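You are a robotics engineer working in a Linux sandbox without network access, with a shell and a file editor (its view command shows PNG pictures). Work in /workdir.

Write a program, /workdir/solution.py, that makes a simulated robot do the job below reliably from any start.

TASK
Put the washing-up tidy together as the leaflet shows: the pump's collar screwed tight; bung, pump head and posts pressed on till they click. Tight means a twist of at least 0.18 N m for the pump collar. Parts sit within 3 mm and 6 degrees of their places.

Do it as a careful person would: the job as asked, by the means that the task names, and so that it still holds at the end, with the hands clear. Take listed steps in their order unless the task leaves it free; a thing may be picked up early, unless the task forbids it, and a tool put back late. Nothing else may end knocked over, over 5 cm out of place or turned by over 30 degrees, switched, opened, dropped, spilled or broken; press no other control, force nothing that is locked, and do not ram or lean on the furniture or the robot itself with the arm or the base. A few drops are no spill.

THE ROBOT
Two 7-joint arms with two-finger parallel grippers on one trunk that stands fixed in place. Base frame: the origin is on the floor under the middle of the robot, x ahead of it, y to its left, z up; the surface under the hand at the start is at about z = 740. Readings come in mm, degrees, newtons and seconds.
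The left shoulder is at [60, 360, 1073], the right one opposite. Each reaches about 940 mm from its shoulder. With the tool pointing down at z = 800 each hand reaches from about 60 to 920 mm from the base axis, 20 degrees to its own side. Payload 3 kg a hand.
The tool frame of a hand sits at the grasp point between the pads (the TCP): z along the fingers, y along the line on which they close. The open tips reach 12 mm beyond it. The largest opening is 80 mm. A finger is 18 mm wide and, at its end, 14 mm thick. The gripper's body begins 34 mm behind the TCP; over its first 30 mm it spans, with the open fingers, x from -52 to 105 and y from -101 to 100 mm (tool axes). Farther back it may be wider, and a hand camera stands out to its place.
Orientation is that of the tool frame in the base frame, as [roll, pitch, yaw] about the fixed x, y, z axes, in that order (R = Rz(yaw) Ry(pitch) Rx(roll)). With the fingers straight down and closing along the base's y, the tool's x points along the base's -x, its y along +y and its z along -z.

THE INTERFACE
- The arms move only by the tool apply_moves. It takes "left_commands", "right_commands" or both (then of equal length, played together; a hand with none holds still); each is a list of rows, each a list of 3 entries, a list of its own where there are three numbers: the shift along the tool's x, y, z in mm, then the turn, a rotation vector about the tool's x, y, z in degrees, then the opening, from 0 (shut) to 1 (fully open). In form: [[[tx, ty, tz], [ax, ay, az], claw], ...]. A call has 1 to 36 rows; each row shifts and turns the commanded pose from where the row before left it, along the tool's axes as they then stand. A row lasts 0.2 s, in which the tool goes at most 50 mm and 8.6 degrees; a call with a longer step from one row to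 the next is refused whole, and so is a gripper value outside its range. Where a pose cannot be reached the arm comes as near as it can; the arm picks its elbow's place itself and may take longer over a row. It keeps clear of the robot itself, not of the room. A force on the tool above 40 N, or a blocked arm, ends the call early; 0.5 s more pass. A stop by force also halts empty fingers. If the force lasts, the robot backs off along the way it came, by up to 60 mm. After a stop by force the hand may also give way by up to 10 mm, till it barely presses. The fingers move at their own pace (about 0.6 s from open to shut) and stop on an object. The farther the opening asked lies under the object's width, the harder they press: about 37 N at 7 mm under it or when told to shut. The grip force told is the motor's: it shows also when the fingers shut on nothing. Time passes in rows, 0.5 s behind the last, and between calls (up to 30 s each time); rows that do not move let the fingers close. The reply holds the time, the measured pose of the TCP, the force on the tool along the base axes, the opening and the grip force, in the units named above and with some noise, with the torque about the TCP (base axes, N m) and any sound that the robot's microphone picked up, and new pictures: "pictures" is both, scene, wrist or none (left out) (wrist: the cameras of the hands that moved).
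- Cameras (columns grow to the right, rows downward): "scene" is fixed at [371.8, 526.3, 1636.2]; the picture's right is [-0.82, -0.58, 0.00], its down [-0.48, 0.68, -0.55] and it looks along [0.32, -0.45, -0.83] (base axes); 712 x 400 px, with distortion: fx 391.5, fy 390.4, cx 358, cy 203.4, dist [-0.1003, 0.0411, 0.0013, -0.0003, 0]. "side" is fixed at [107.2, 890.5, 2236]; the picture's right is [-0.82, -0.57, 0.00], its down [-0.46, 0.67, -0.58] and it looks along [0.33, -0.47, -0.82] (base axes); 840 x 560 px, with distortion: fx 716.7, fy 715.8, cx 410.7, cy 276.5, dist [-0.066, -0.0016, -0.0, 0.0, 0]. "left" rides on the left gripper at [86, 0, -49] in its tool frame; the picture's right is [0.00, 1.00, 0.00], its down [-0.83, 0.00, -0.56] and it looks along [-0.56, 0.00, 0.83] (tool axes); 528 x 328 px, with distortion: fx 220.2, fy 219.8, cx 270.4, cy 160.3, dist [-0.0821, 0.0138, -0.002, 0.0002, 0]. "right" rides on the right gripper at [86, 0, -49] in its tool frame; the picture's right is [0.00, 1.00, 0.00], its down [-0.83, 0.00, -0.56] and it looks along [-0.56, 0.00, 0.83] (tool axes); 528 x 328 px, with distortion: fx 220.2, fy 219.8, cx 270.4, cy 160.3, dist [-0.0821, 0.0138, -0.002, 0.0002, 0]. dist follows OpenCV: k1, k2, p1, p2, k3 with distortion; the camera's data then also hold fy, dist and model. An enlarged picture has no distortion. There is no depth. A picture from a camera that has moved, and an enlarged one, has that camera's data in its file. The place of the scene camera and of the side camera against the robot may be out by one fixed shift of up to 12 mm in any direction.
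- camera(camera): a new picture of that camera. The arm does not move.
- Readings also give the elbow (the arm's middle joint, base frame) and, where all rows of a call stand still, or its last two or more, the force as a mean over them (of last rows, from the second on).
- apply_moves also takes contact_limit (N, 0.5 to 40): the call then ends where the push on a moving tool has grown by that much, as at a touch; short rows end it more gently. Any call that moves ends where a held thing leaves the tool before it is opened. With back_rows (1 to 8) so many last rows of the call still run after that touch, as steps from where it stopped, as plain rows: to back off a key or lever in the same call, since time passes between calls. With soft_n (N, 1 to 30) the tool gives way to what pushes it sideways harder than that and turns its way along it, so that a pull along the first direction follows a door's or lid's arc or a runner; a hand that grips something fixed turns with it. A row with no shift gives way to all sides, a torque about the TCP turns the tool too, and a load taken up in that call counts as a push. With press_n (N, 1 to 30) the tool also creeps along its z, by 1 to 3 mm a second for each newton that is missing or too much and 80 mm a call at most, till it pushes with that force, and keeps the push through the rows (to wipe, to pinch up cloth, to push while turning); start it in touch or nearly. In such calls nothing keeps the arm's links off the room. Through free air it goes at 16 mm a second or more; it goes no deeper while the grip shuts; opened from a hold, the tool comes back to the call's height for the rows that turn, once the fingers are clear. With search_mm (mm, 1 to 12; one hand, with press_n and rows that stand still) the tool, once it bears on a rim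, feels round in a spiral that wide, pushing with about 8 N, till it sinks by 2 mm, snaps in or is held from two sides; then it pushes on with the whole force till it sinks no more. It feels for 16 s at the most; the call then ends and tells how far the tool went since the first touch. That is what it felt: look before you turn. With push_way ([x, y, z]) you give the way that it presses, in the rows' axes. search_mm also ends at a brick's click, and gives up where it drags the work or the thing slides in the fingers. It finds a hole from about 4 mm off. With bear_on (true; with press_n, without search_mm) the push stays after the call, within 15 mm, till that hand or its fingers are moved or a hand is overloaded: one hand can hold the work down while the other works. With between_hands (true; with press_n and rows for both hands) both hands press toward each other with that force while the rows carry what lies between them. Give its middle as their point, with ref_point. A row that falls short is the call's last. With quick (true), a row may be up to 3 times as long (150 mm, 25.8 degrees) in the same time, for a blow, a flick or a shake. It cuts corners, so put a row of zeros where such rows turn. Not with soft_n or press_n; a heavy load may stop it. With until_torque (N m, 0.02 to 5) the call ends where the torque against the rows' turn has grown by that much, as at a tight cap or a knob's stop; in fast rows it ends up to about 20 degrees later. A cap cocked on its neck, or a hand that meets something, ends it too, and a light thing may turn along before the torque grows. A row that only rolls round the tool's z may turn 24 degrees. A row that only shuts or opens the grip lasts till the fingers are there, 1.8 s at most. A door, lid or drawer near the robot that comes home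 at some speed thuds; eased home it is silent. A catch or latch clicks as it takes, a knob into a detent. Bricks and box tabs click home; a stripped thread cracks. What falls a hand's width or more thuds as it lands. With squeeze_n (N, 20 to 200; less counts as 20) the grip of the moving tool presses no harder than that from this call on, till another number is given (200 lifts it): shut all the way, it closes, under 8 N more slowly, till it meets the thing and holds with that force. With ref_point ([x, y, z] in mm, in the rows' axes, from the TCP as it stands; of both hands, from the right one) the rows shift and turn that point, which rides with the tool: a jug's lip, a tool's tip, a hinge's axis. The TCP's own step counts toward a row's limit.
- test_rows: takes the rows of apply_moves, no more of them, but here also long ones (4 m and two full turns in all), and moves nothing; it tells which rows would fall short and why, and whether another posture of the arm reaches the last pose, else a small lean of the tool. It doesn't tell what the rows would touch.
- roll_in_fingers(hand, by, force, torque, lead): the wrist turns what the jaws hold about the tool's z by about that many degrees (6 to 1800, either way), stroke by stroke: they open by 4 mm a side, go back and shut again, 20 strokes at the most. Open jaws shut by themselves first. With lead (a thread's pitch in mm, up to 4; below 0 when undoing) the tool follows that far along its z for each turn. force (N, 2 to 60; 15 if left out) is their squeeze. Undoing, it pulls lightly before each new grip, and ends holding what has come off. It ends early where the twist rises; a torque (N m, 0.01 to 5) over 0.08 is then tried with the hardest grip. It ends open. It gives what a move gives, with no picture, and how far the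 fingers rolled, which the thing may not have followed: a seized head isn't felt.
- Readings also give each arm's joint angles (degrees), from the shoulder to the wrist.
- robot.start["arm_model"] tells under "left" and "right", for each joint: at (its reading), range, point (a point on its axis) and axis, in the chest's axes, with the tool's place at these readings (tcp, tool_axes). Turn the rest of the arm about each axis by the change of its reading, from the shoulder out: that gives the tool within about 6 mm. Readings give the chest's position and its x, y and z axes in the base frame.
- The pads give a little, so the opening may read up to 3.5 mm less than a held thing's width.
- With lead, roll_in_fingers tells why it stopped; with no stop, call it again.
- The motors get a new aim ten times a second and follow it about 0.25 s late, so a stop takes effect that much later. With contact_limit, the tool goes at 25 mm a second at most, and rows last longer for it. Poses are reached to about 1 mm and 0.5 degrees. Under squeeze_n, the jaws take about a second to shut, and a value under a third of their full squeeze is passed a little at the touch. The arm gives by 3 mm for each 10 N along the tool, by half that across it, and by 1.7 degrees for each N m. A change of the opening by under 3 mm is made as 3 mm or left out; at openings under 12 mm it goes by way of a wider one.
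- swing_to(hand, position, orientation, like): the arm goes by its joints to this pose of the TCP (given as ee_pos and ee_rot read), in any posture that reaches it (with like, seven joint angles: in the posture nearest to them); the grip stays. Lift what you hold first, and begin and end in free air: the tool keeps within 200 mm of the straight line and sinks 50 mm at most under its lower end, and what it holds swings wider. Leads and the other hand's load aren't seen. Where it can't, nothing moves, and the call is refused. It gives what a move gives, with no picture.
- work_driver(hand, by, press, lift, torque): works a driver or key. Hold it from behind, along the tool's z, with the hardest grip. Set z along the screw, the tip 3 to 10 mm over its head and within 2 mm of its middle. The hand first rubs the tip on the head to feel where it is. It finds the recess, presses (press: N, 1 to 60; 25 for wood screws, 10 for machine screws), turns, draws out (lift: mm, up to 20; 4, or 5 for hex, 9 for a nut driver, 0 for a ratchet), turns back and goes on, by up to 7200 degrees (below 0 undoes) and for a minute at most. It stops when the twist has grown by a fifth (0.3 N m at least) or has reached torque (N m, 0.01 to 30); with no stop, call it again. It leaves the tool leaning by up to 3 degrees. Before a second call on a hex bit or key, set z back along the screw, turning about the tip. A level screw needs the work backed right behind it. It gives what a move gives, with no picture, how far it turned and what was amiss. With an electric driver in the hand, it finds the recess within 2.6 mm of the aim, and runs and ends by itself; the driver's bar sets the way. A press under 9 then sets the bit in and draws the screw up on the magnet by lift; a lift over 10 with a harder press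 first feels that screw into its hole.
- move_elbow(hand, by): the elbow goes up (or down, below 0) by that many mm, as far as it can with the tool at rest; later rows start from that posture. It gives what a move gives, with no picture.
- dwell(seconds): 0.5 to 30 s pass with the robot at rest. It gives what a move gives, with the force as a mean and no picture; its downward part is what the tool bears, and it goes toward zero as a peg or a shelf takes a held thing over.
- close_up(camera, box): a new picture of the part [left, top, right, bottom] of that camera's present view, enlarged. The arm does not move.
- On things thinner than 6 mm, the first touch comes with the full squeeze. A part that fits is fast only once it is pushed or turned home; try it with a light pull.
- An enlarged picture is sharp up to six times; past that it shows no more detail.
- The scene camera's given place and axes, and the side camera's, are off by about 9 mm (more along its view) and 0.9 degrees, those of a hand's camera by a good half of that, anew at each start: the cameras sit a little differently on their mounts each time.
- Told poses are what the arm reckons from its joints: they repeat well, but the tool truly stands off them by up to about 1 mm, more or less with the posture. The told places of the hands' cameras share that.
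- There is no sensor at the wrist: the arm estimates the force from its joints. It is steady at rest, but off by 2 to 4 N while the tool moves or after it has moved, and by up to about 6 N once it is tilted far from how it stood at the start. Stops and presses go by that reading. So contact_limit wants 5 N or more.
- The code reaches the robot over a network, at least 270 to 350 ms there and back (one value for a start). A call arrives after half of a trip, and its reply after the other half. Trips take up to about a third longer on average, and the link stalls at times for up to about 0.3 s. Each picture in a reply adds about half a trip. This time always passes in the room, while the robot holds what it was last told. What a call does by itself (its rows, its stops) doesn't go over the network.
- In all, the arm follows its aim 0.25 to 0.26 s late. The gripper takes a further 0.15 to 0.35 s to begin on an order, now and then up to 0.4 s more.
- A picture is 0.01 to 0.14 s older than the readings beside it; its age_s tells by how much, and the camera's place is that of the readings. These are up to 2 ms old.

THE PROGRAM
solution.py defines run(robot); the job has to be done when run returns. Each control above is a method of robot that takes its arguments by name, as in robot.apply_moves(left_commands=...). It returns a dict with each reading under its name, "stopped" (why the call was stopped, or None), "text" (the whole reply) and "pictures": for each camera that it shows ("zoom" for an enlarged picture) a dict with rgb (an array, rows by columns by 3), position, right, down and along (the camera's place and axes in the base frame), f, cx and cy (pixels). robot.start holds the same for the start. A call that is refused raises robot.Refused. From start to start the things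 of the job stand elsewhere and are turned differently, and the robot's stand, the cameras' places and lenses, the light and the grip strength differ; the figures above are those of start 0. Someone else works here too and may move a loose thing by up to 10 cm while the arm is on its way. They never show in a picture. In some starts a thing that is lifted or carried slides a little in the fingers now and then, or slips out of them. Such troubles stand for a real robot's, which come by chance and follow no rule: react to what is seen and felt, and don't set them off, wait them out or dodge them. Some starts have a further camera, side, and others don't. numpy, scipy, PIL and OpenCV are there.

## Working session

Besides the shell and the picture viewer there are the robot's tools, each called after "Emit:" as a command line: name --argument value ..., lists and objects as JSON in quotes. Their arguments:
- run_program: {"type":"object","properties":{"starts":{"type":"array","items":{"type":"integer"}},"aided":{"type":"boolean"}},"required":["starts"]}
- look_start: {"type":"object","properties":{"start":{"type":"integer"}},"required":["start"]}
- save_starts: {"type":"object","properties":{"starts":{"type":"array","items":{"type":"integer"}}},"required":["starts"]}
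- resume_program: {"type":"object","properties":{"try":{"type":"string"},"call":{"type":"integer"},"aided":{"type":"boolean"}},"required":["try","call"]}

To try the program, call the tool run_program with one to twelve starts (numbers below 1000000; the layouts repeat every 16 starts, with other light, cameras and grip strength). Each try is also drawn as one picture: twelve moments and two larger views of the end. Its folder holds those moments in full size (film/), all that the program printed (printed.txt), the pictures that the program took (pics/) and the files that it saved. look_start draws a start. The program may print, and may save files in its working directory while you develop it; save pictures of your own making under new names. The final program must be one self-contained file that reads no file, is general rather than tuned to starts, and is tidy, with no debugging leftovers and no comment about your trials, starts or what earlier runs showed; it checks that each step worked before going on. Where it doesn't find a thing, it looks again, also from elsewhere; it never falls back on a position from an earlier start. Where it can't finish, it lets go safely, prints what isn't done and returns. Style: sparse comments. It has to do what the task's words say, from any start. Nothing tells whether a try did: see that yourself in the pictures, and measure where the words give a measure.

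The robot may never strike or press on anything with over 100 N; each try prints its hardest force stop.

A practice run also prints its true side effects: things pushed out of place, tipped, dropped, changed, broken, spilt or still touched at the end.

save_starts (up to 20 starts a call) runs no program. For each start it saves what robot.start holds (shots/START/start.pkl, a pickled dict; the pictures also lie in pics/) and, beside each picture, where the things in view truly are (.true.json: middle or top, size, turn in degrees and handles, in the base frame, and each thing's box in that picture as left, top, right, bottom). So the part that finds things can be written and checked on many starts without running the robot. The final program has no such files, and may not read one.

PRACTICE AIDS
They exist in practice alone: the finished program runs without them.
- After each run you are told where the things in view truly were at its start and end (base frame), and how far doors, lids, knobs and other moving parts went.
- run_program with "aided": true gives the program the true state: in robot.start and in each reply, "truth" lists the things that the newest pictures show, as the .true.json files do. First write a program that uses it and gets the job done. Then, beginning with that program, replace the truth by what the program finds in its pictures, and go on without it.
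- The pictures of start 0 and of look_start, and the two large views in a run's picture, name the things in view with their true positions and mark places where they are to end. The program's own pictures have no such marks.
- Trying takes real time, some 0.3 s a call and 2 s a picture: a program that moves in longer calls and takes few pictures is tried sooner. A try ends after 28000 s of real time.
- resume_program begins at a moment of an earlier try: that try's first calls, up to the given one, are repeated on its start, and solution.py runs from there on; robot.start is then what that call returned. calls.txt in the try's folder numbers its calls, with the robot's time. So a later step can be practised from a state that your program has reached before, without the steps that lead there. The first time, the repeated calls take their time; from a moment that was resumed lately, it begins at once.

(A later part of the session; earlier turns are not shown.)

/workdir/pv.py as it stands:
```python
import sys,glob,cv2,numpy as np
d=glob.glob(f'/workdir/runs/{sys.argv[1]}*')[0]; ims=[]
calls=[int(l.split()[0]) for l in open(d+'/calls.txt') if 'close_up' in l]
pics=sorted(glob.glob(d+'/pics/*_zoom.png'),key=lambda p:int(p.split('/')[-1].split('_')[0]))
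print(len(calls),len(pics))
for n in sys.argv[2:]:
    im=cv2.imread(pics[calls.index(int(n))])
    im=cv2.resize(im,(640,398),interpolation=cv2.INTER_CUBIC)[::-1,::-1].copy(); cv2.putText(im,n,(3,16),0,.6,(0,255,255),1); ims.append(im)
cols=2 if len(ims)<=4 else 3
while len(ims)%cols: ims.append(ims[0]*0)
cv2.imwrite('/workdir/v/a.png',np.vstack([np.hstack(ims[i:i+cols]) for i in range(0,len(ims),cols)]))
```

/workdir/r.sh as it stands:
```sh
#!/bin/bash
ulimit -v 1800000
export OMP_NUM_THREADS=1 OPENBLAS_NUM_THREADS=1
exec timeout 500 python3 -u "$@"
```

View /workdir/v/a.png

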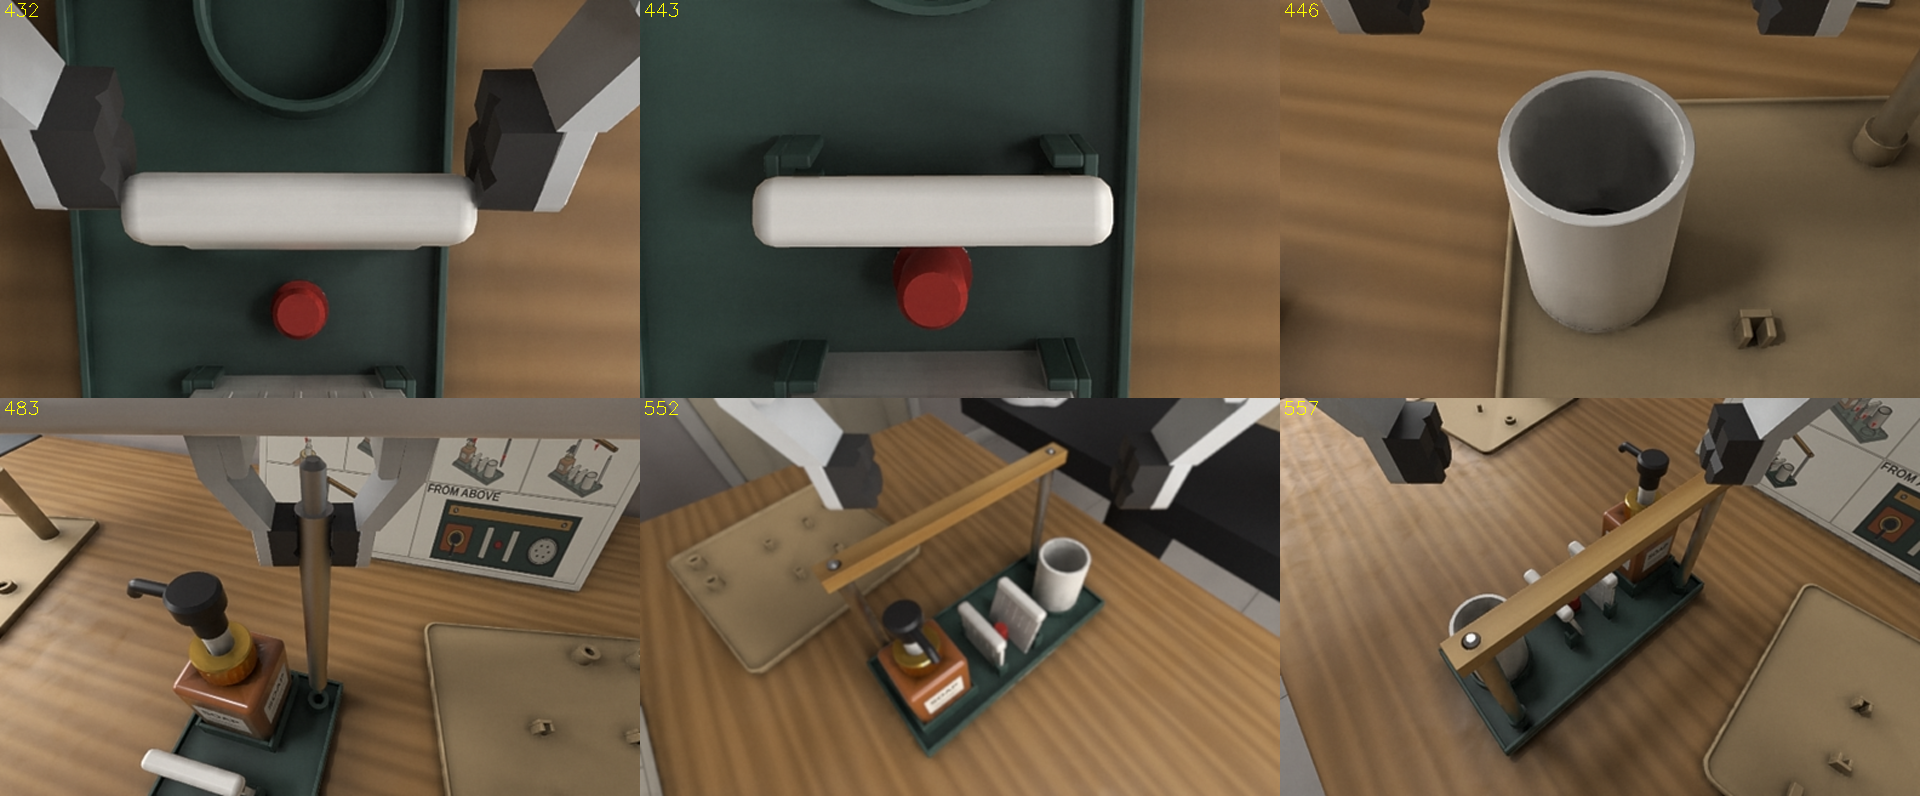

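```bash
cd /workdir && sed -n 285,484p solution.py
```

```text
# ---------------------------------------------------------------- the kit and the hand

def walls(x, y, thick, z, frame=np.eye(4)):
    return ([Box((-x, x), (s * (y - thick), s * y), z, frame=frame) for s in (1, -1)]
            + [Box((s * (x - thick), s * x), (-y, y), z, frame=frame) for s in (1, -1)])


def socket(x, y, top, mouth):
    return Lathe([(8.85, FLOOR), (8.85, top), (mouth, top), (4.3, top - 1.3), (4.3, FLOOR)], shift(x, y))


def channel(x, side):
    at = shift(x, ROW)
    cheeks = [Box((s * 2.55, s * 5.25), (side * 25.1, side * 34.3), (FLOOR, 36.6), frame=at) for s in (1, -1)]
    return cheeks + [Box((-5.25, 5.25), (side * 31.7, side * 34.3), (FLOOR, 36.6), frame=at)]


def tray(x, y, *fixtures):
    return Shape(Box((-x, x), (-y, y), (0, 5)), *walls(x, y, 3, (4, 8.5)), *fixtures)


FLOOR, ROW, WELL, SLOT, RING, BOSS = 13.0, -12.0, -88.0, 25.0, 88.0, (105.0, 42.0)

BASE = Shape(
    Box((-127, 127), (-58.6, 58.6), (0, FLOOR), 1.5), *walls(128.95, 58.95, 2.7, (FLOOR - 1, 18)),
    *walls(31.45, 31.45, 2.7, (FLOOR, 34.4), shift(WELL, ROW)),
    *[solid for x in (-SLOT, SLOT) for side in (1, -1) for solid in channel(x, side)],
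    socket(-BOSS[0], BOSS[1], 26.5, 4.6), socket(*BOSS, 26.5, 4.6), socket(0, ROW, 20.7, 5.3),
    Lathe([(29.9, FLOOR), (29.9, 23.9), (26.65, 23.9), (26.65, FLOOR)], shift(RING, ROW)))
FLASK = Shape(
    Box((-28.1, 28.1), (-28.1, 28.1), (0, 83), 5.8), Lathe([(13.8, 83), (13.8, 95.8), (8.7, 95.8), (8.7, 83)]),
    *[Box((-18, 18), (28.05, 28.15), (35.5, 65.6), frame=turn("z", a)) for a in (0, 90, 180, 270)])
BUNG = Shape(Lathe([(0, 0), (3, 0), (4, 1), (4, 7), (9, 7), (9, 10), (7, 10), (7, 24.6), (6, 25.9), (0, 25.9)]))
TUBE = Shape(Lathe([(0, 0), (2.9, 0), (2.9, 45.5), (7.8, 53), (7.8, 82), (13.55, 82), (13.55, 85.1), (7.5, 85.1),
                    (7.5, 105), (6.45, 106), (4, 106), (4, 118.7), (2.8, 120), (0, 120)]))
COLLAR = Shape(Lathe([(14.5, 15), (14.5, 0), (18, 0), (18, 16.9), (17, 18), (8.1, 18), (8.1, 15), (14.5, 15)]))
HEAD = Shape(
    Lathe([(0, 13), (4.3, 13), (4.3, 0), (8.7, 0), (8.7, 16.3), (12.9, 16.3), (12.9, 26), (10.9, 28), (0, 28)]),
    rod(3.4, 10, 29.3, shift(z=22) @ turn("x", 90)), rod(3.4, 1, 9.5, shift(0, -29.3, 22) @ turn("x", 128)))
CUP = Shape(Lathe([(0, 0), (26, 0), (26, 77.7), (23, 77.7), (23, 3), (0, 3)]))
DIVIDER = Shape(Box((-6, 6), (-31, 31), (52, 64), 4), Box((-1.9, 1.9), (-31.1, 31.1), (0, 53)))
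POST = Shape(Lathe([(0, 0), (2.5, 0), (4, 1.5), (4, 12), (6.45, 12), (6.45, 148.4), (4, 148.4), (4, 161.3), (2.3, 163),
                    (0, 163)]))
BAR = Shape(Box((-118, 118), (-9, 9), (0, 12)),
            *[Lathe([(4.8, 12.02), (4.8, -0.02)], shift(s * BOSS[0])) for s in (1, -1)])
# Where the trays' holders keep the parts that cannot stand alone.
HOLDERS = {"pump tray": {"tube": [shift(50, 76, 9)]},
           "rail tray": {"post": [shift(x, 95, 5) for x in (30, 85)], "divider": [shift(x, -15, 5) for x in (-40, 40)],
                         "bar": [shift(0, -100, 12)]}}
PUMP_TRAY = tray(105, 115, Lathe([(12.4, 5), (12.4, 91), (8.5, 91), (8.5, 5)], shift(50, 76)),
                 Lathe([(7.5, 5), (7.5, 13), (4.5, 13), (4.5, 5)], shift(69, -28)), rod(3.8, 5, 15, shift(5, -38)))
RAIL_TRAY = tray(127.5, 125, *[rod(8.5, 5, 19, shift(x, 95)) for x in (30, 85)],
                 *[Box((x - 5.5, x + 5.5), (y - 5, y + 5), (5, 17)) for x in (-40, 40) for y in (-45, 15)],
                 *[Box((x - 4, x + 4), (-115, -85), (5, 12)) for x in (-62, 62)])
LEAFLET = Shape(Box((-210, 210), (0, 3), (0, 297), frame=shift(0, -96, 1) @ turn("x", -27)))
WALL = Shape(Box((-900, 900), (98, 99), (0, 400)))

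DOWN = turn("y", 180)
MOUNT = shift(86, 0, -49) @ turn("y", -34.2) @ turn("z", 90)
PALM = Shape(Box((-23, 23), (-103, 103), (-112, -34), 5), Box((-53, -22), (-16, 16), (-84, -42)),
             Box((75, 114), (-16, 16), (-89, -47)), Box((20, 80), (-9, 9), (-104, -68)),
             rod(46, -260, -105), Box((-22, 22), (-92, 92), (-170, -112)))
FOREARM = Shape(rod(72, -72, 260))


@functools.lru_cache(None)
def fingers(opening):
    y = opening / 2
    return Shape(*[Box((-half, half), (s * (y + inner), s * (y + outer)), z) for s in (1, -1)
                   for half, inner, outer, z in ((9.3, 0, 14.5, (-9, 12.3)), (10, 9, 20, (-17, -8)),
                                                 (10.5, 13, 25, (-26, -16)), (11, 10, 28, (-36, -25)))])


def reach_past(pitch):
    """How far the fingertips reach past the TCP along a line at this angle to the fingers."""
    return 12.3 * abs(np.cos(np.radians(pitch))) + 9.3 * abs(np.sin(np.radians(pitch)))


def holds(width, height, pitches, sink=99, at=np.eye(4), cost=0.0):
    """Tool poses that close along y on the z axis at a height, with the fingertips at most sink past that axis."""
    found = []
    for pitch in {sign * p for p in pitches for sign in (1, -1)}:
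        back = max(0, reach_past(90 - pitch) - sink) * np.sign(pitch)
        found.append((at @ shift(-back, 0, height) @ turn("y", -pitch) @ DOWN, width, cost))
    return found


def askew(width, height, pitches, sink, skew):
    """Holds that close at a slant to the z axis, for a thing that lies too far away to be taken squarely."""
    wide = (width + 18.6 * np.sin(np.radians(skew))) / np.cos(np.radians(skew))
    return [grip for s in (1, -1) for grip in holds(wide, 0, pitches, sink, shift(z=height) @ turn("x", s * skew), 10)]


def resting(shape, R):
    """A shape's pose when it lies turned by R with its middle over the origin."""
    x, y, _ = apply(R, shape.middle)
    return shift(-x, -y, -apply(R, shape.corners)[:, 2].min()) @ R


def pinches(shape, R, yaws=range(0, 360, 15), tips=2.2, cost=1):
    """Holds from every side on a small thing that lies turned by R."""
    found, rest = [], resting(shape, R)
    for yaw, pitch in itertools.product(yaws, (0, 22, -22, 42)):
        across = apply(turn("z", -yaw) @ rest, shape.corners)[:, 1]
        at = turn("z", yaw) @ shift(0, (across.max() + across.min()) / 2, tips + reach_past(pitch))
        oblique = abs(np.sin(np.radians(2 * yaw)))
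        found.append((inv(rest) @ at @ turn("y", pitch) @ DOWN, np.ptp(across), cost + oblique))
    return found


class Kind:
    """A sort of thing: how it looks, which turns leave it the same, how it may lie and where it can be held.

    One that stands can be set down upright; one that is let go tipped falls onto its side."""

    def __init__(self, name, shape, colour, vivid, fold, lies=(), grips=(), guesses=4, stands=True, tipped=()):
        self.name, self.shape, self.colour, self.vivid, self.fold = name, shape, colour, vivid, fold
        self.twins = np.array([turn("z", 360 * k / fold) for k in range(fold)])
        self.rests = [resting(shape, R) for R in (np.eye(4), *lies)]
        self.laid, self.tipped = self.rests[0 if stands else 1:], [resting(shape, R) for R in tipped]
        self.grips, self.guesses = grips, guesses
        self.thinnest = min((width for _, width, _ in grips), default=0)

    def yaws(self, rest):
        span = 360 / self.fold if abs(self.rests[rest][2, 2]) > 0.99 else 360
        radius = np.hypot(*apply(self.rests[rest], self.shape.corners)[:, :2].T).max()
        return spread(np.radians(span) * max(radius, 22), 11) * span

    def at_rest(self, T):
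        return any(abs(angle(T[:3, 2], UP) - angle(rest[:3, 2], UP)) < 1.5 for rest in self.rests)

    def nearest(self, goal, T):
        """The goal, turned about its z as near to T as the symmetry allows."""
        yaw = heading((inv(goal) @ T)[:, 0])
        return goal @ turn("z", yaw if self.fold == ROUND else yaw - wrap(yaw, 360 / self.fold))


ROUND = 24
# How a divider can lodge tilted in a slot of the base: by one corner, with the other on a guide.
LODGED = [shift(x, ROW, FLOOR + z) @ resting(DIVIDER, turn("x", s * tilt)) for x in (-SLOT, SLOT) for s in (1, -1)
          for tilt, z in ((9, 14), (22, 0), (38, 0), (54, 0))]
ON_SIDE, OVER, ACROSS = turn("x", 90), turn("x", 180), turn("z", 90)
ASIDE = [turn("y", s * 80) @ turn("z", s * 20) for s in (1, -1)]
STEEP, SLANT, LYING = (0, 10, 20, 30), (45,), (70, 90, 110)
KINDS = {kind.name: kind for kind in (
    Kind("base", BASE, "green", 1.0, 1, grips=[
        *[grip for yaw in (0, 180) for x in (-SLOT, SLOT)
          for grip in holds(68.6, 33, (0,), at=shift(x, ROW) @ turn("z", yaw))
          + holds(68.6, 35, (10, 20), at=shift(x, ROW) @ turn("z", yaw))],
        *[grip for yaw in (0, 180) for grip in holds(63, 33, (0, 15), at=shift(WELL, ROW) @ turn("z", yaw), cost=4)]]),
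    Kind("leaflet", LEAFLET, "white", 1.0, 1),
    Kind("pump tray", PUMP_TRAY, "tan", 0.4, 1, guesses=3),
    Kind("rail tray", RAIL_TRAY, "tan", 0.4, 1, guesses=3),
    Kind("flask", FLASK, "amber", 1.0, 4, [ON_SIDE],
         holds(56, 72, STEEP) + holds(56, 68, (40, 50), 5) + holds(56, 72, (45, 55), 0, cost=3)
         + holds(56, 45, LYING, cost=1) + holds(56, 20, LYING, cost=4) + holds(56, 70, LYING, cost=4)
         + holds(56, 14, (130, 145), 3, cost=5) + askew(56, 24, (132,), 0, 24) + askew(56, 59, (48,), 0, 24)
         + [grip for yaw in range(0, 90, 10) for pitch in (25, 40, 50, 60)
            for grip in holds(27.6, 85.5 + reach_past(pitch), (pitch,), at=turn("z", yaw), cost=3)]),
    Kind("cup", CUP, "white", 0.6, ROUND, [ON_SIDE, OVER],
         holds(52, 62, STEEP + SLANT + (60,)) + holds(52, 13, (120, 135, 160, 180))
         + askew(52, 22, (132,), 3, 26) + askew(52, 56, (48,), 3, 26)
         + [grip for z in (15, 39, 63) for grip in holds(52, z, LYING, cost=abs(z - 39) / 10)]),
    Kind("divider", DIVIDER, "white", 0.6, 2, [turn("y", 86)],
         [grip for y in (0, -18, 18)
          for grip in holds(11.5, 59, STEEP + SLANT, at=shift(y=y) @ ACROSS, cost=6 + abs(y) / 9)]
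         + holds(62, 55, STEEP, cost=1) + holds(62, 56, (39, 58), 4.5, cost=3) + holds(62, 66, (0, 20), cost=12)
         + holds(62, 52, (66, 86, 106), 4.2, cost=3) + pinches(DIVIDER, turn("y", 86), (90, 270), 1.1, 8),
         stands=False),
    Kind("tube", TUBE, "white", 0.6, ROUND, [turn("x", 83)],
         holds(14.6, 100, (0, 10)) + holds(14.6, 102, (20, 30)) + holds(14.6, 102, (36, 45, 56, 83), 12)
         + holds(15.6, 66, (63, 83, 103), 9) + holds(5.8, 30, (83,), 5, cost=5) + holds(15.6, 66, (125,), 6, cost=5)
         + askew(15.6, 68, (45, 125), 5, 42), stands=False),
    Kind("collar", COLLAR, "gold", 1.0, ROUND, [ON_SIDE, OVER],
         holds(36, 18.5, STEEP) + holds(36, 13, SLANT + (60,), cost=2) + holds(36, 17.5, SLANT) + holds(36, 9, LYING)
         + holds(36, 1, (131, 160, 180)) + pinches(COLLAR, ON_SIDE, (0, 180), 9), tipped=[turn("x", 106)]),
    Kind("head", HEAD, "black", 1.0, 1, [OVER, *ASIDE],
         [grip for yaw in (-30, -15, 0, 15, 30) for side in (90, 270)
          for grip in holds(26, 23, STEEP + SLANT, at=turn("z", side + yaw), cost=abs(yaw) / 20)]
         + [grip for yaw in (-20, 0, 20, 160, 180, 200)
            for grip in holds(17.4, 3, (50, 60, 80, 128), 7.5, turn("z", yaw), 2)]
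         + [grip for yaw in range(0, 360, 30) for grip in holds(17.4, 3, (180,), at=turn("z", yaw), cost=2)]
         + [grip for R in ASIDE for grip in pinches(HEAD, R, (90, 270), cost=5)],
         tipped=[turn("y", 104), turn("y", -104)]),
    Kind("bung", BUNG, "red", 1.0, ROUND, [turn("x", 96.5), OVER],
         holds(14, 24, (0, 10)) + holds(14, 26, (20, 30)) + holds(14, 24.5, (48,), 5.5)
         + holds(18, 5, (135, 180), 7, cost=3) + pinches(BUNG, turn("x", 96.5)),
         guesses=6, stands=False, tipped=[turn("x", 118)]),
    Kind("post", POST, "steel", 0.2, ROUND, [ON_SIDE],
         holds(13, 139, STEEP) + holds(13, 135, SLANT + (62,), 5) + holds(13, 28, (118, 135), 5)
         + askew(13, 125, (50,), 4.5, 42) + askew(13, 38, (130,), 4.5, 42)
         + [grip for z in range(32, 140, 25) for grip in holds(13, z, LYING, 5, cost=abs(z - 82) / 8)],
         guesses=10, stands=False),
    Kind("bar", BAR, "bamboo", 0.3, 2, [ON_SIDE],
         [grip for x in (-42, -60, -80, 0, 40, 80) for z in (9, 13.7, 16.5)
          for grip in holds(18, z, (0, 10, 20, 35), at=shift(x), cost=abs(x + 42) / 10 + z / 8)],
         guesses=10))}
TRAYS, PARTS = list(KINDS.values())[2:4], list(KINDS.values())[4:]
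```

```bash
cd /workdir && ./r.sh pv.py 050_start214 396 407 410 422 432 443 && ls runs/050_start214/film runs/050_start214/pics | head -40; sed -n 1,3p runs/050_start214/calls.txt
```

```text
97 97
runs/050_start214/film:
00_0s.png
01_32s.png
02_66s.png
03_141s.png
04_184s.png
05_258s.png
06_323s.png
07_453s.png
08_588s.png
09_821s.png
10_960s.png
11_1083s.png

runs/050_start214/pics:
000_left.json
000_left.png
000_right.json
000_right.png
000_scene.json
000_scene.png
000_side.json
000_side.png
006_zoom.json
006_zoom.png
007_zoom.json
007_zoom.png
008_zoom.json
008_zoom.png
009_zoom.json
009_zoom.png
012_zoom.json
012_zoom.png
014_zoom.json
014_zoom.png
015_zoom.json
015_zoom.png
016_zoom.json
016_zoom.png
019_zoom.json
1 0.3 s test_rows
2 3.5 s apply_moves
3 3.8 s test_rows
```

View /workdir/v/a.png

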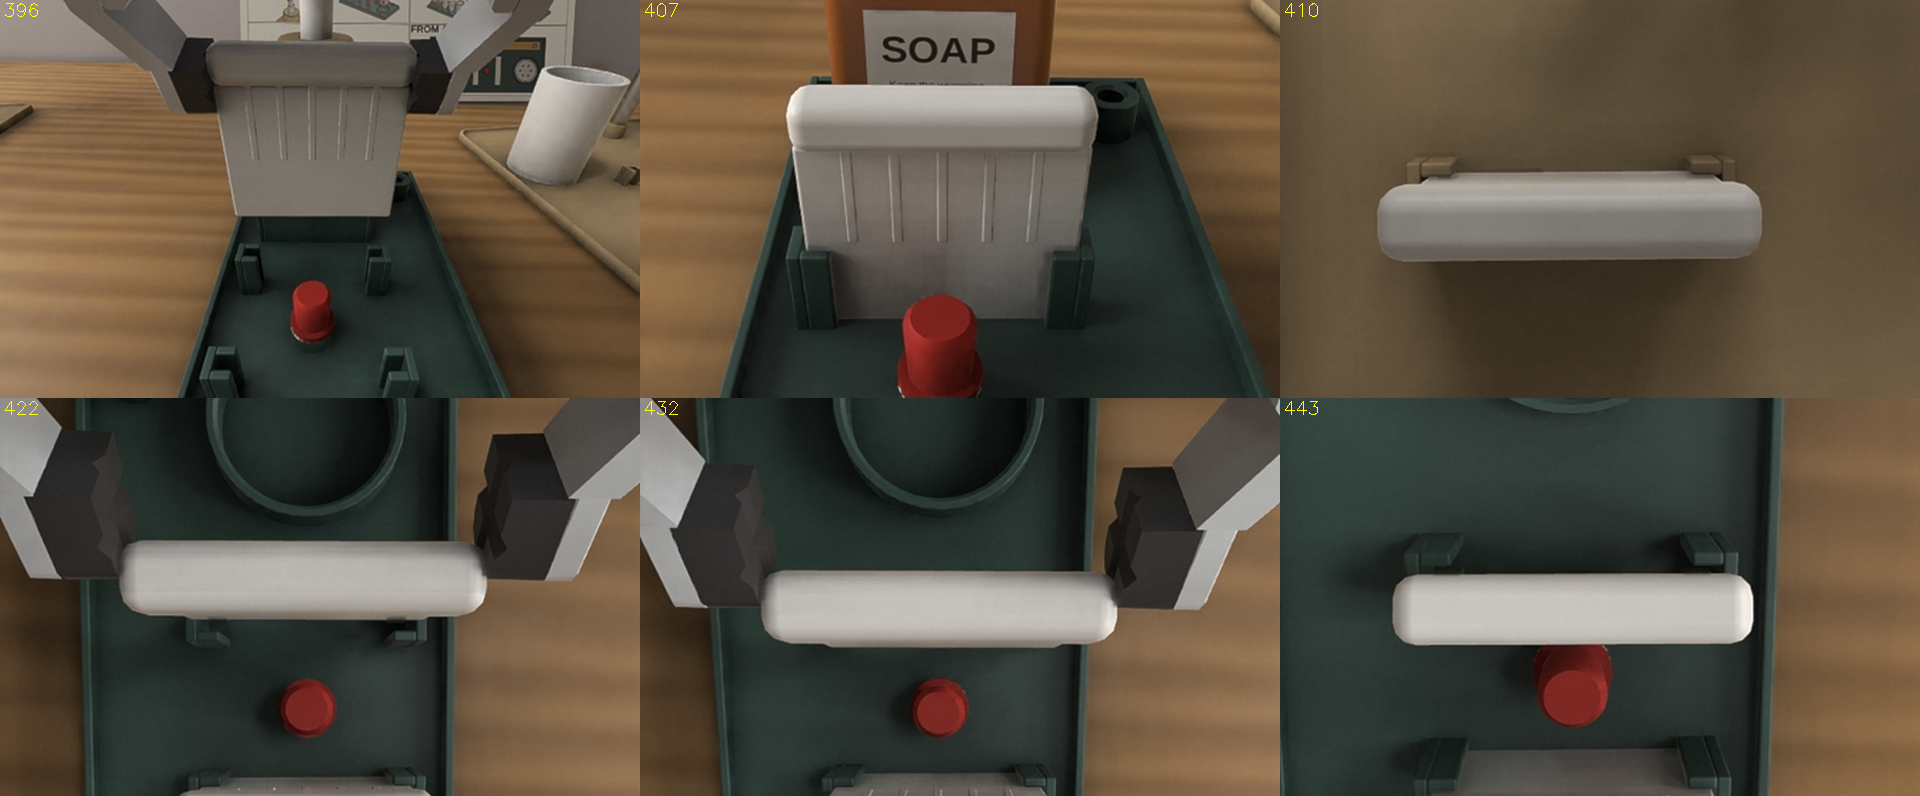

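```bash
cd /workdir && sed -n 485,780p solution.py
```

```text
# ---------------------------------------------------------------- fitting shapes to pictures

# Middle and width of each colour's tone, relative to the table's.
COLOURS = {
    "wood": ((0, 0.02, 0), (0.06, 0.1, 1.0)), "tan": ((-0.11, -0.12, 0.1), (0.055, 0.085, 0.9)),
    "green": ((-0.55, -0.3, -0.9), (0.22, 0.22, 0.95)), "red": ((0.9, -0.15, -0.5), (0.47, 0.4, 1.2)),
    "amber": ((0.26, 0.2, -0.7), (0.17, 0.42, 1.0)), "gold": ((0.02, 0.62, -0.3), (0.17, 0.42, 1.0)),
    "white": ((-0.23, -0.36, 0.4), (0.1, 0.15, 0.75)), "black": ((-0.17, -0.28, -1.1), (0.16, 0.25, 0.75)),
    "bamboo": ((-0.01, 0.12, -0.1), (0.08, 0.12, 0.9)), "steel": ((-0.15, -0.22, -0.1), (0.12, 0.2, 0.7))}


def tone(rgb):
    """Log red over green, log green over blue, and log brightness."""
    return np.log(rgb + 6) @ np.float32([[1, 0, 1 / 3], [-1, 1, 1 / 3], [0, -1, 1 / 3]])


def tinted(tones, colour):
    middle, width = np.float32(COLOURS[colour])
    d = ((tones - middle) / width) ** 2
    return np.exp(-(d * d) @ np.ones(3, np.float32))


class View:
    """An enlarged picture of a hand's camera, with what was in front of the scene when it was taken."""
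    BINS = 8

    def __init__(self, picture, lens, screens):
        u, _, vt = np.linalg.svd(np.c_[picture["right"], picture["down"], picture["along"]])
        self.told, self.lens, self.screens = pose(u @ vt, picture["position"]), lens, screens
        self.f, self.centre = picture["f"], np.array([picture["cx"], picture["cy"]]) - 0.5
        self.rgb = np.ascontiguousarray(picture["rgb"], np.uint8)
        self.size = np.array(self.rgb.shape[1::-1])
        self.maps = {}

    @property
    def camera(self):
        return self.told @ step(self.lens.offset)

    @property
    @functools.lru_cache(6)
    def image(self):
        return cv2.GaussianBlur(self.rgb.astype(np.float32), (0, 0), 0.7)

    def edges(self):
        """Per pixel: the strength of a thinned edge, and the direction across it."""
        smooth = cv2.GaussianBlur(self.image, (0, 0), 0.7)
        gx, gy = cv2.Sobel(smooth, -1, 1, 0) / 8, cv2.Sobel(smooth, -1, 0, 1) / 8
        a, b, c = (gx * gx).mean(2), (gx * gy).mean(2), (gy * gy).mean(2)
        way = 0.5 * np.arctan2(2 * b, a - c)
        strength = np.sqrt(np.hypot(a - c, 2 * b)) * np.sqrt(110 / (smooth.mean(2) + 20))
        low = max(1.0, 2.5 * np.percentile(strength, 35))
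        dx, dy = (np.int16(50 * strength * g(way)) for g in (np.cos, np.sin))
        return np.float16([strength * (cv2.Canny(dx, dy, 50 * low, 90 * low, L2gradient=True) > 0), way])

    def edge_distance(self):
        """For each direction, the distance in quarter pixels to the nearest edge that runs that way."""
        strength, way = np.float32(self.edges)
        runs = [(strength > 0) & (np.abs(wrap(way * self.BINS / np.pi - k, self.BINS)) < 1) for k in range(self.BINS)]
        return np.uint8([np.minimum(4 * cv2.distanceTransform(np.uint8(~run), cv2.DIST_L2, 3), 255) for run in runs])

    def outside(self, hulls, margin):
        """A mask of the pixels that lie a margin away from some convex bodies."""
        mask = np.ones(self.rgb.shape[:2], np.uint8)
        for hull in hulls:
            if apply(inv(self.camera), hull)[:, 2].min() > 10:
                cv2.fillConvexPoly(mask, cv2.convexHull(np.int32(self.project(hull))), 0)
        return cv2.erode(mask, np.ones((2 * margin + 1,) * 2))

    def unscreened(self):
        return self.outside([apply(T, hull) for shape, T in self.screens for hull in shape.hulls], 7)

    def evidence(self, cue, clutter):
        """A blurred map of a colour, of upright edges, or of level ones off the clutter by twice their heading."""
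        blur = 2.0 * self.f / (self.camera[2, 3] - TABLE)
        if cue == "seen":
            return self.unscreened
        if cue in COLOURS:
            tints = tinted(tone(self.image) - self.lens.wood, cue)
            return np.float16(cv2.GaussianBlur(tints, (0, 0), blur / 2) * self.unscreened)
        strength, way = np.float32(self.edges)
        v, u = np.nonzero(strength * self.unscreened * self.outside([] if cue == "upright" else clutter, 4))
        across = np.c_[np.cos(way[v, u]), np.sin(way[v, u])]
        n = unit(np.c_[across, -((np.c_[u, v] - self.centre) * across).sum(1) / self.f]) @ self.camera[:3, :3].T
        twice = 2 * np.arctan2(n[:, 0], -n[:, 1])
        worth = {"cos": np.cos(twice), "sin": np.sin(twice), "upright": 1.3 * np.exp(-(n[:, 2] / 0.1) ** 2) - 0.3}[cue]
        out = np.zeros_like(strength)
        out[v, u] = worth * strength[v, u] / (strength[v, u] + 4)
        return np.float16(cv2.GaussianBlur(out, (0, 0), blur) * 2.5 * blur)

    def support(self, blur):
        """How much nearer to an edge each pixel is than its neighbours are on the whole."""
        if blur not in self.maps:
            near = np.float32(120 * np.exp(-0.5 * (np.arange(256) / 4 / blur) ** 2))[self.edge_distance]
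            span = (int(8 * blur) + 9,) * 2
            self.maps[blur] = np.int8([m - 0.7 * cv2.blur(m, span) for m in near])
        return self.maps[blur]

    def project(self, points, camera=None):
        q = apply(inv(self.camera if camera is None else camera), points)
        return q[..., :2] / np.maximum(q[..., 2:], 1e-3) * self.f + self.centre

    def inside(self, uv, margin=4):
        return ((uv >= margin) & (uv < self.size - 1 - margin)).all(-1)

    def hidden(self, points, others=()):
        eye, out = self.camera[:3, 3], np.zeros(len(points), bool)
        rays = unit(points - eye)
        for shape, T in [*self.screens, *others]:
            to = apply(T, shape.middle) - eye
            near = np.flatnonzero(~out & (to @ to - np.maximum(rays @ to, 0) ** 2 < shape.reach ** 2))
            if len(near):
                out[near] = shape.hides(apply(inv(T), eye), apply(inv(T), points[near]), 1.0)
        return out

    def outline(self, shape, T, others, count):
        """The edges of a shape that should show: world points, pixels and normals in the picture."""
        eye = apply(inv(T), self.camera[:3, 3])
        pitch = max(3 * np.linalg.norm(eye - shape.middle) / self.f, shape.length / count)
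        points, tangents = shape.edges(eye, pitch)
        points, tangents = apply(T, points), tangents @ T[:3, :3].T
        uv = self.project(points)
        keep = np.flatnonzero(self.inside(uv))
        keep = keep[~self.hidden(points[keep], others)]
        along = unit(self.project(points[keep] + 0.1 * tangents[keep]) - uv[keep])
        return points[keep], uv[keep], np.c_[-along[:, 1], along[:, 0]]

    def bin(self, normals):
        return np.round(np.arctan2(normals[:, 1], normals[:, 0]) * self.BINS / np.pi).astype(int) % self.BINS

    def flow(self, points, frame):
        """Pixels per mm and per degree as the points move with a frame: points by 2 by 6."""
        uv = self.project(points)
        local = apply(inv(frame), points)
        return np.stack([self.project(apply(frame @ nudge, local)) - uv for nudge in NUDGES], -1) / 1e-3

    def nearest_edge(self, uv, normals, span):
        """Offsets along the normals to the best edge within the span, and how clear each is."""
        offsets = np.arange(-span - 1.5, span + 1.6, 0.5)
        along, image, profile = np.c_[-normals[:, 1], normals[:, 0]], self.image, 0
        for side in (-1.5, -0.5, 0.5, 1.5):
            at = np.float32(uv[:, None] + offsets[:, None] * normals[:, None] + side * along[:, None])
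            profile = profile + cv2.remap(image, at, None, cv2.INTER_CUBIC, borderMode=cv2.BORDER_REPLICATE) / 4
        slope = np.linalg.norm(profile[:, 2:] - profile[:, :-2], axis=2)
        before, peak, after, offsets = slope[:, :-2], slope[:, 1:-1], slope[:, 2:], offsets[2:-2]
        worth = ((peak >= after) & (peak > before)) * peak / (peak + 8) * np.exp(-0.5 * (offsets / (0.6 * span)) ** 2)
        best = np.arange(len(uv)), worth.argmax(1)
        a, b, c = before[best], peak[best], after[best]
        clear = (worth[best] > 0) * np.clip((b - 2) / 8, 0, 1)
        return (offsets[best[1]] + 0.25 * (a - c) / np.minimum(a - 2 * b + c, -1e-6)) * (clear > 0), clear

    def match(self, shape, T, others=(), play=0):
        """The share of the shape's edges that the picture bears out, within some pixels' play, and their count."""
        _, uv, normals = self.outline(shape, T, others, 400)
        (u, v), bins = np.round(uv).astype(int).T, self.bin(normals)
        near = [np.count_nonzero(self.edge_distance[bins, v + dv, u + du] < 6) * (1 - 0.03 * np.hypot(du, dv))
                for du, dv in itertools.product(range(-play, play + 1), repeat=2)]
        return max(near) / max(len(uv), 1), len(uv)

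    def backing(self, shape, T, others, play=0):
        """Edge points that are borne out less those that are not, to compare poses that show unequal outlines."""
        share, count = self.match(shape, T, others, play)
        return (share - 0.4) * count

    def faces(self, shape, T):
        """Whether the picture looks well at one end of a thing, and so can tell an open end from a closed one."""
        return abs(unit(apply(inv(T), self.camera[:3, 3]) - shape.middle)[2]) > 0.65

    def likelier(self, shape, T, rival, others, margin=12):
        return rival if self.backing(shape, rival, others) > self.backing(shape, T, others) + margin else T


NUDGES = [step(d) for d in 1e-3 * np.eye(6)]
SAMPLES = np.random.default_rng(0).uniform(-1, 1, (4000, 6))
SAMPLES[0] = 0


def hunt(views, shape, T, frame, doubt, others):
    """Coarse to fine search for the pose whose outline lies on edges; doubt is the range along and about the frame."""
    doubt = np.array(doubt, float)
    held, reach, total = inv(frame) @ T, doubt.copy(), np.zeros(6)
    for count in (3000, 1000, 600, 400, 400, 400):
        here = frame @ step(total)
        tries = SAMPLES[:count] * reach
        score, blurs = -0.02 * (((total + tries) / doubt) ** 2).sum(1), []
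        for view in views:
            points, uv, normals = view.outline(shape, here @ held, others, 170)
            if len(uv) < 8:
                continue
            flow = view.flow(points, here)
            travel = np.sqrt(((flow * reach) ** 2).sum((1, 2)).mean())
            blurs.append(1.2 * 2 ** int(np.clip(np.log2(travel / 5), 0, 3)))
            moved = (uv + 0.5).astype(np.float32) + np.float32(tries @ flow.reshape(-1, 6).T).reshape(count, -1, 2)
            u, v = np.moveaxis(np.clip(moved.astype(int), 0, view.size - 1), -1, 0)
            score += view.support(blurs[-1])[view.bin(normals), v, u].sum(1) / 120 / (len(uv) + 30)
        total += tries[score.argmax()]
        reach *= 0.45
        if count < 1000 and max(blurs, default=0) < 1.3:
            break
    return frame @ step(total) @ held


def polish(views, shape, T, frame, prior, sigma, others=(), lenses=(), spans=(3, 2, 2)):
    """Least squares on the edges, drawn toward a prior pose by sigma; the given lenses' offsets are fitted too."""
    held = inv(frame) @ prior
    weights = np.concatenate([sigma] + [lens.SIGMA for lens in lenses]) ** -2.0
    for span in spans:
        here = T @ inv(held)
        H = np.diag(weights)
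        g = -weights * np.concatenate([unstep(inv(frame) @ here)] + [lens.offset for lens in lenses])
        for view in views:
            points, uv, normals = view.outline(shape, T, others, 900)
            if len(uv) < 8:
                continue
            offsets, clear = view.nearest_edge(uv, normals, span)
            J = np.zeros((len(uv), len(g)))
            J[:, :6] = np.einsum("nij,ni->nj", view.flow(points, here), normals)
            if view.lens in lenses:
                k = 6 + 6 * lenses.index(view.lens)
                J[:, k:k + 6] = -np.einsum("nij,ni->nj", view.flow(points, view.camera), normals)
            scale = max(0.6, span / 3.5)
            # Neighbouring points share their errors, and the shapes are true to about a quarter of a millimetre.
            noise = max(scale, 0.25 * view.f / np.linalg.norm(points.mean(0) - view.camera[:3, 3]))
            w = clear / (1 + (offsets / scale) ** 2) ** 2 / noise ** 2 * min(0.15, 25 / len(uv))
            H += J.T @ (J * w[:, None])
            g += J.T @ (w * offsets)
        change = np.linalg.solve(H, g)
        T = here @ step(change[:6]) @ held
        for k, lens in enumerate(lenses):
            lens.offset = lens.offset + change[6 + 6 * k:12 + 6 * k]
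    return T


def fit(views, shape, T, doubt, others=(), frame=None):
    """The pose within the doubt of T that fits the views best."""
    if frame is None:
        frame = shift(*apply(T, shape.middle))
    return polish(views, shape, hunt(views, shape, T, frame, doubt, others), frame, T, np.array(doubt) / 2, others)


def swivel(view, shape, T, others):
    """The pose, turned about its own z where that fits a picture clearly better."""
    best = max((T @ turn("z", yaw) for yaw in range(-60, 61, 2)), key=lambda P: view.backing(shape, P, others, 1))
    best = polish([view], shape, best, best, best, np.array([0.5, 0.5, 0.5, 0.3, 0.3, 4]), others)
    return view.likelier(shape, T, best, others, 5)


def upended(shape, T):
    return T @ shift(z=shape.corners[:, 2].max()) @ turn("x", 180)


class Lens:
    """What is learnt about a hand's camera: how it sits off its told place, and how the table looks in it."""
    SIGMA = np.array([4, 4, 4, 0.5, 0.5, 0.5])

    def __init__(self):
        self.offset = np.zeros(6)
        self.wood = None


def calibrate(views, T, doubt, least):
    """Fits the base and the offsets of both cameras, from the least count of views each; returns its pose, or None."""
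    seen = []
    for view in views:
        own = fit([view], BASE, T, doubt)
        share, count = view.match(BASE, own)
        if share > 0.42 and count > 60:
            points, uv, _ = view.outline(BASE, own, (), 100)
            seen.append((view, apply(inv(own), points), uv))
    views = [view for view, _, _ in seen]
    lenses = [lens for lens, count in collections.Counter(view.lens for view in views).items() if count >= least]
    if len(lenses) < 2:
        return None
    frame, prior, sigma = shift(*T[:2, 3], TABLE), flat(T), np.array([20, 20, 0.3, 0.1, 0.1, 5])
    before = np.concatenate([np.zeros(6)] + [lens.offset for lens in lenses])

    def placed(x):
        for k, lens in enumerate(lenses):
            lens.offset = x[6 + 6 * k:12 + 6 * k]
        return frame @ step(x[:6]) @ inv(frame) @ prior

    def misfit(x):
        B = placed(x)
        errors = [(view.project(apply(B, local)) - uv).ravel() * 2 / len(uv) ** 0.5 for view, local, uv in seen]
        return np.concatenate(errors + [x / np.concatenate([sigma] + [lens.SIGMA for lens in lenses])])

    T = placed(least_squares(misfit, before, loss="soft_l1", max_nfev=15).x)
    T = polish(views, BASE, T, frame, prior, sigma, lenses=lenses)
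    if np.percentile([view.match(BASE, T)[0] for view in views], 15) > 0.5:
        return flat(T)
    placed(before)
    return None
```

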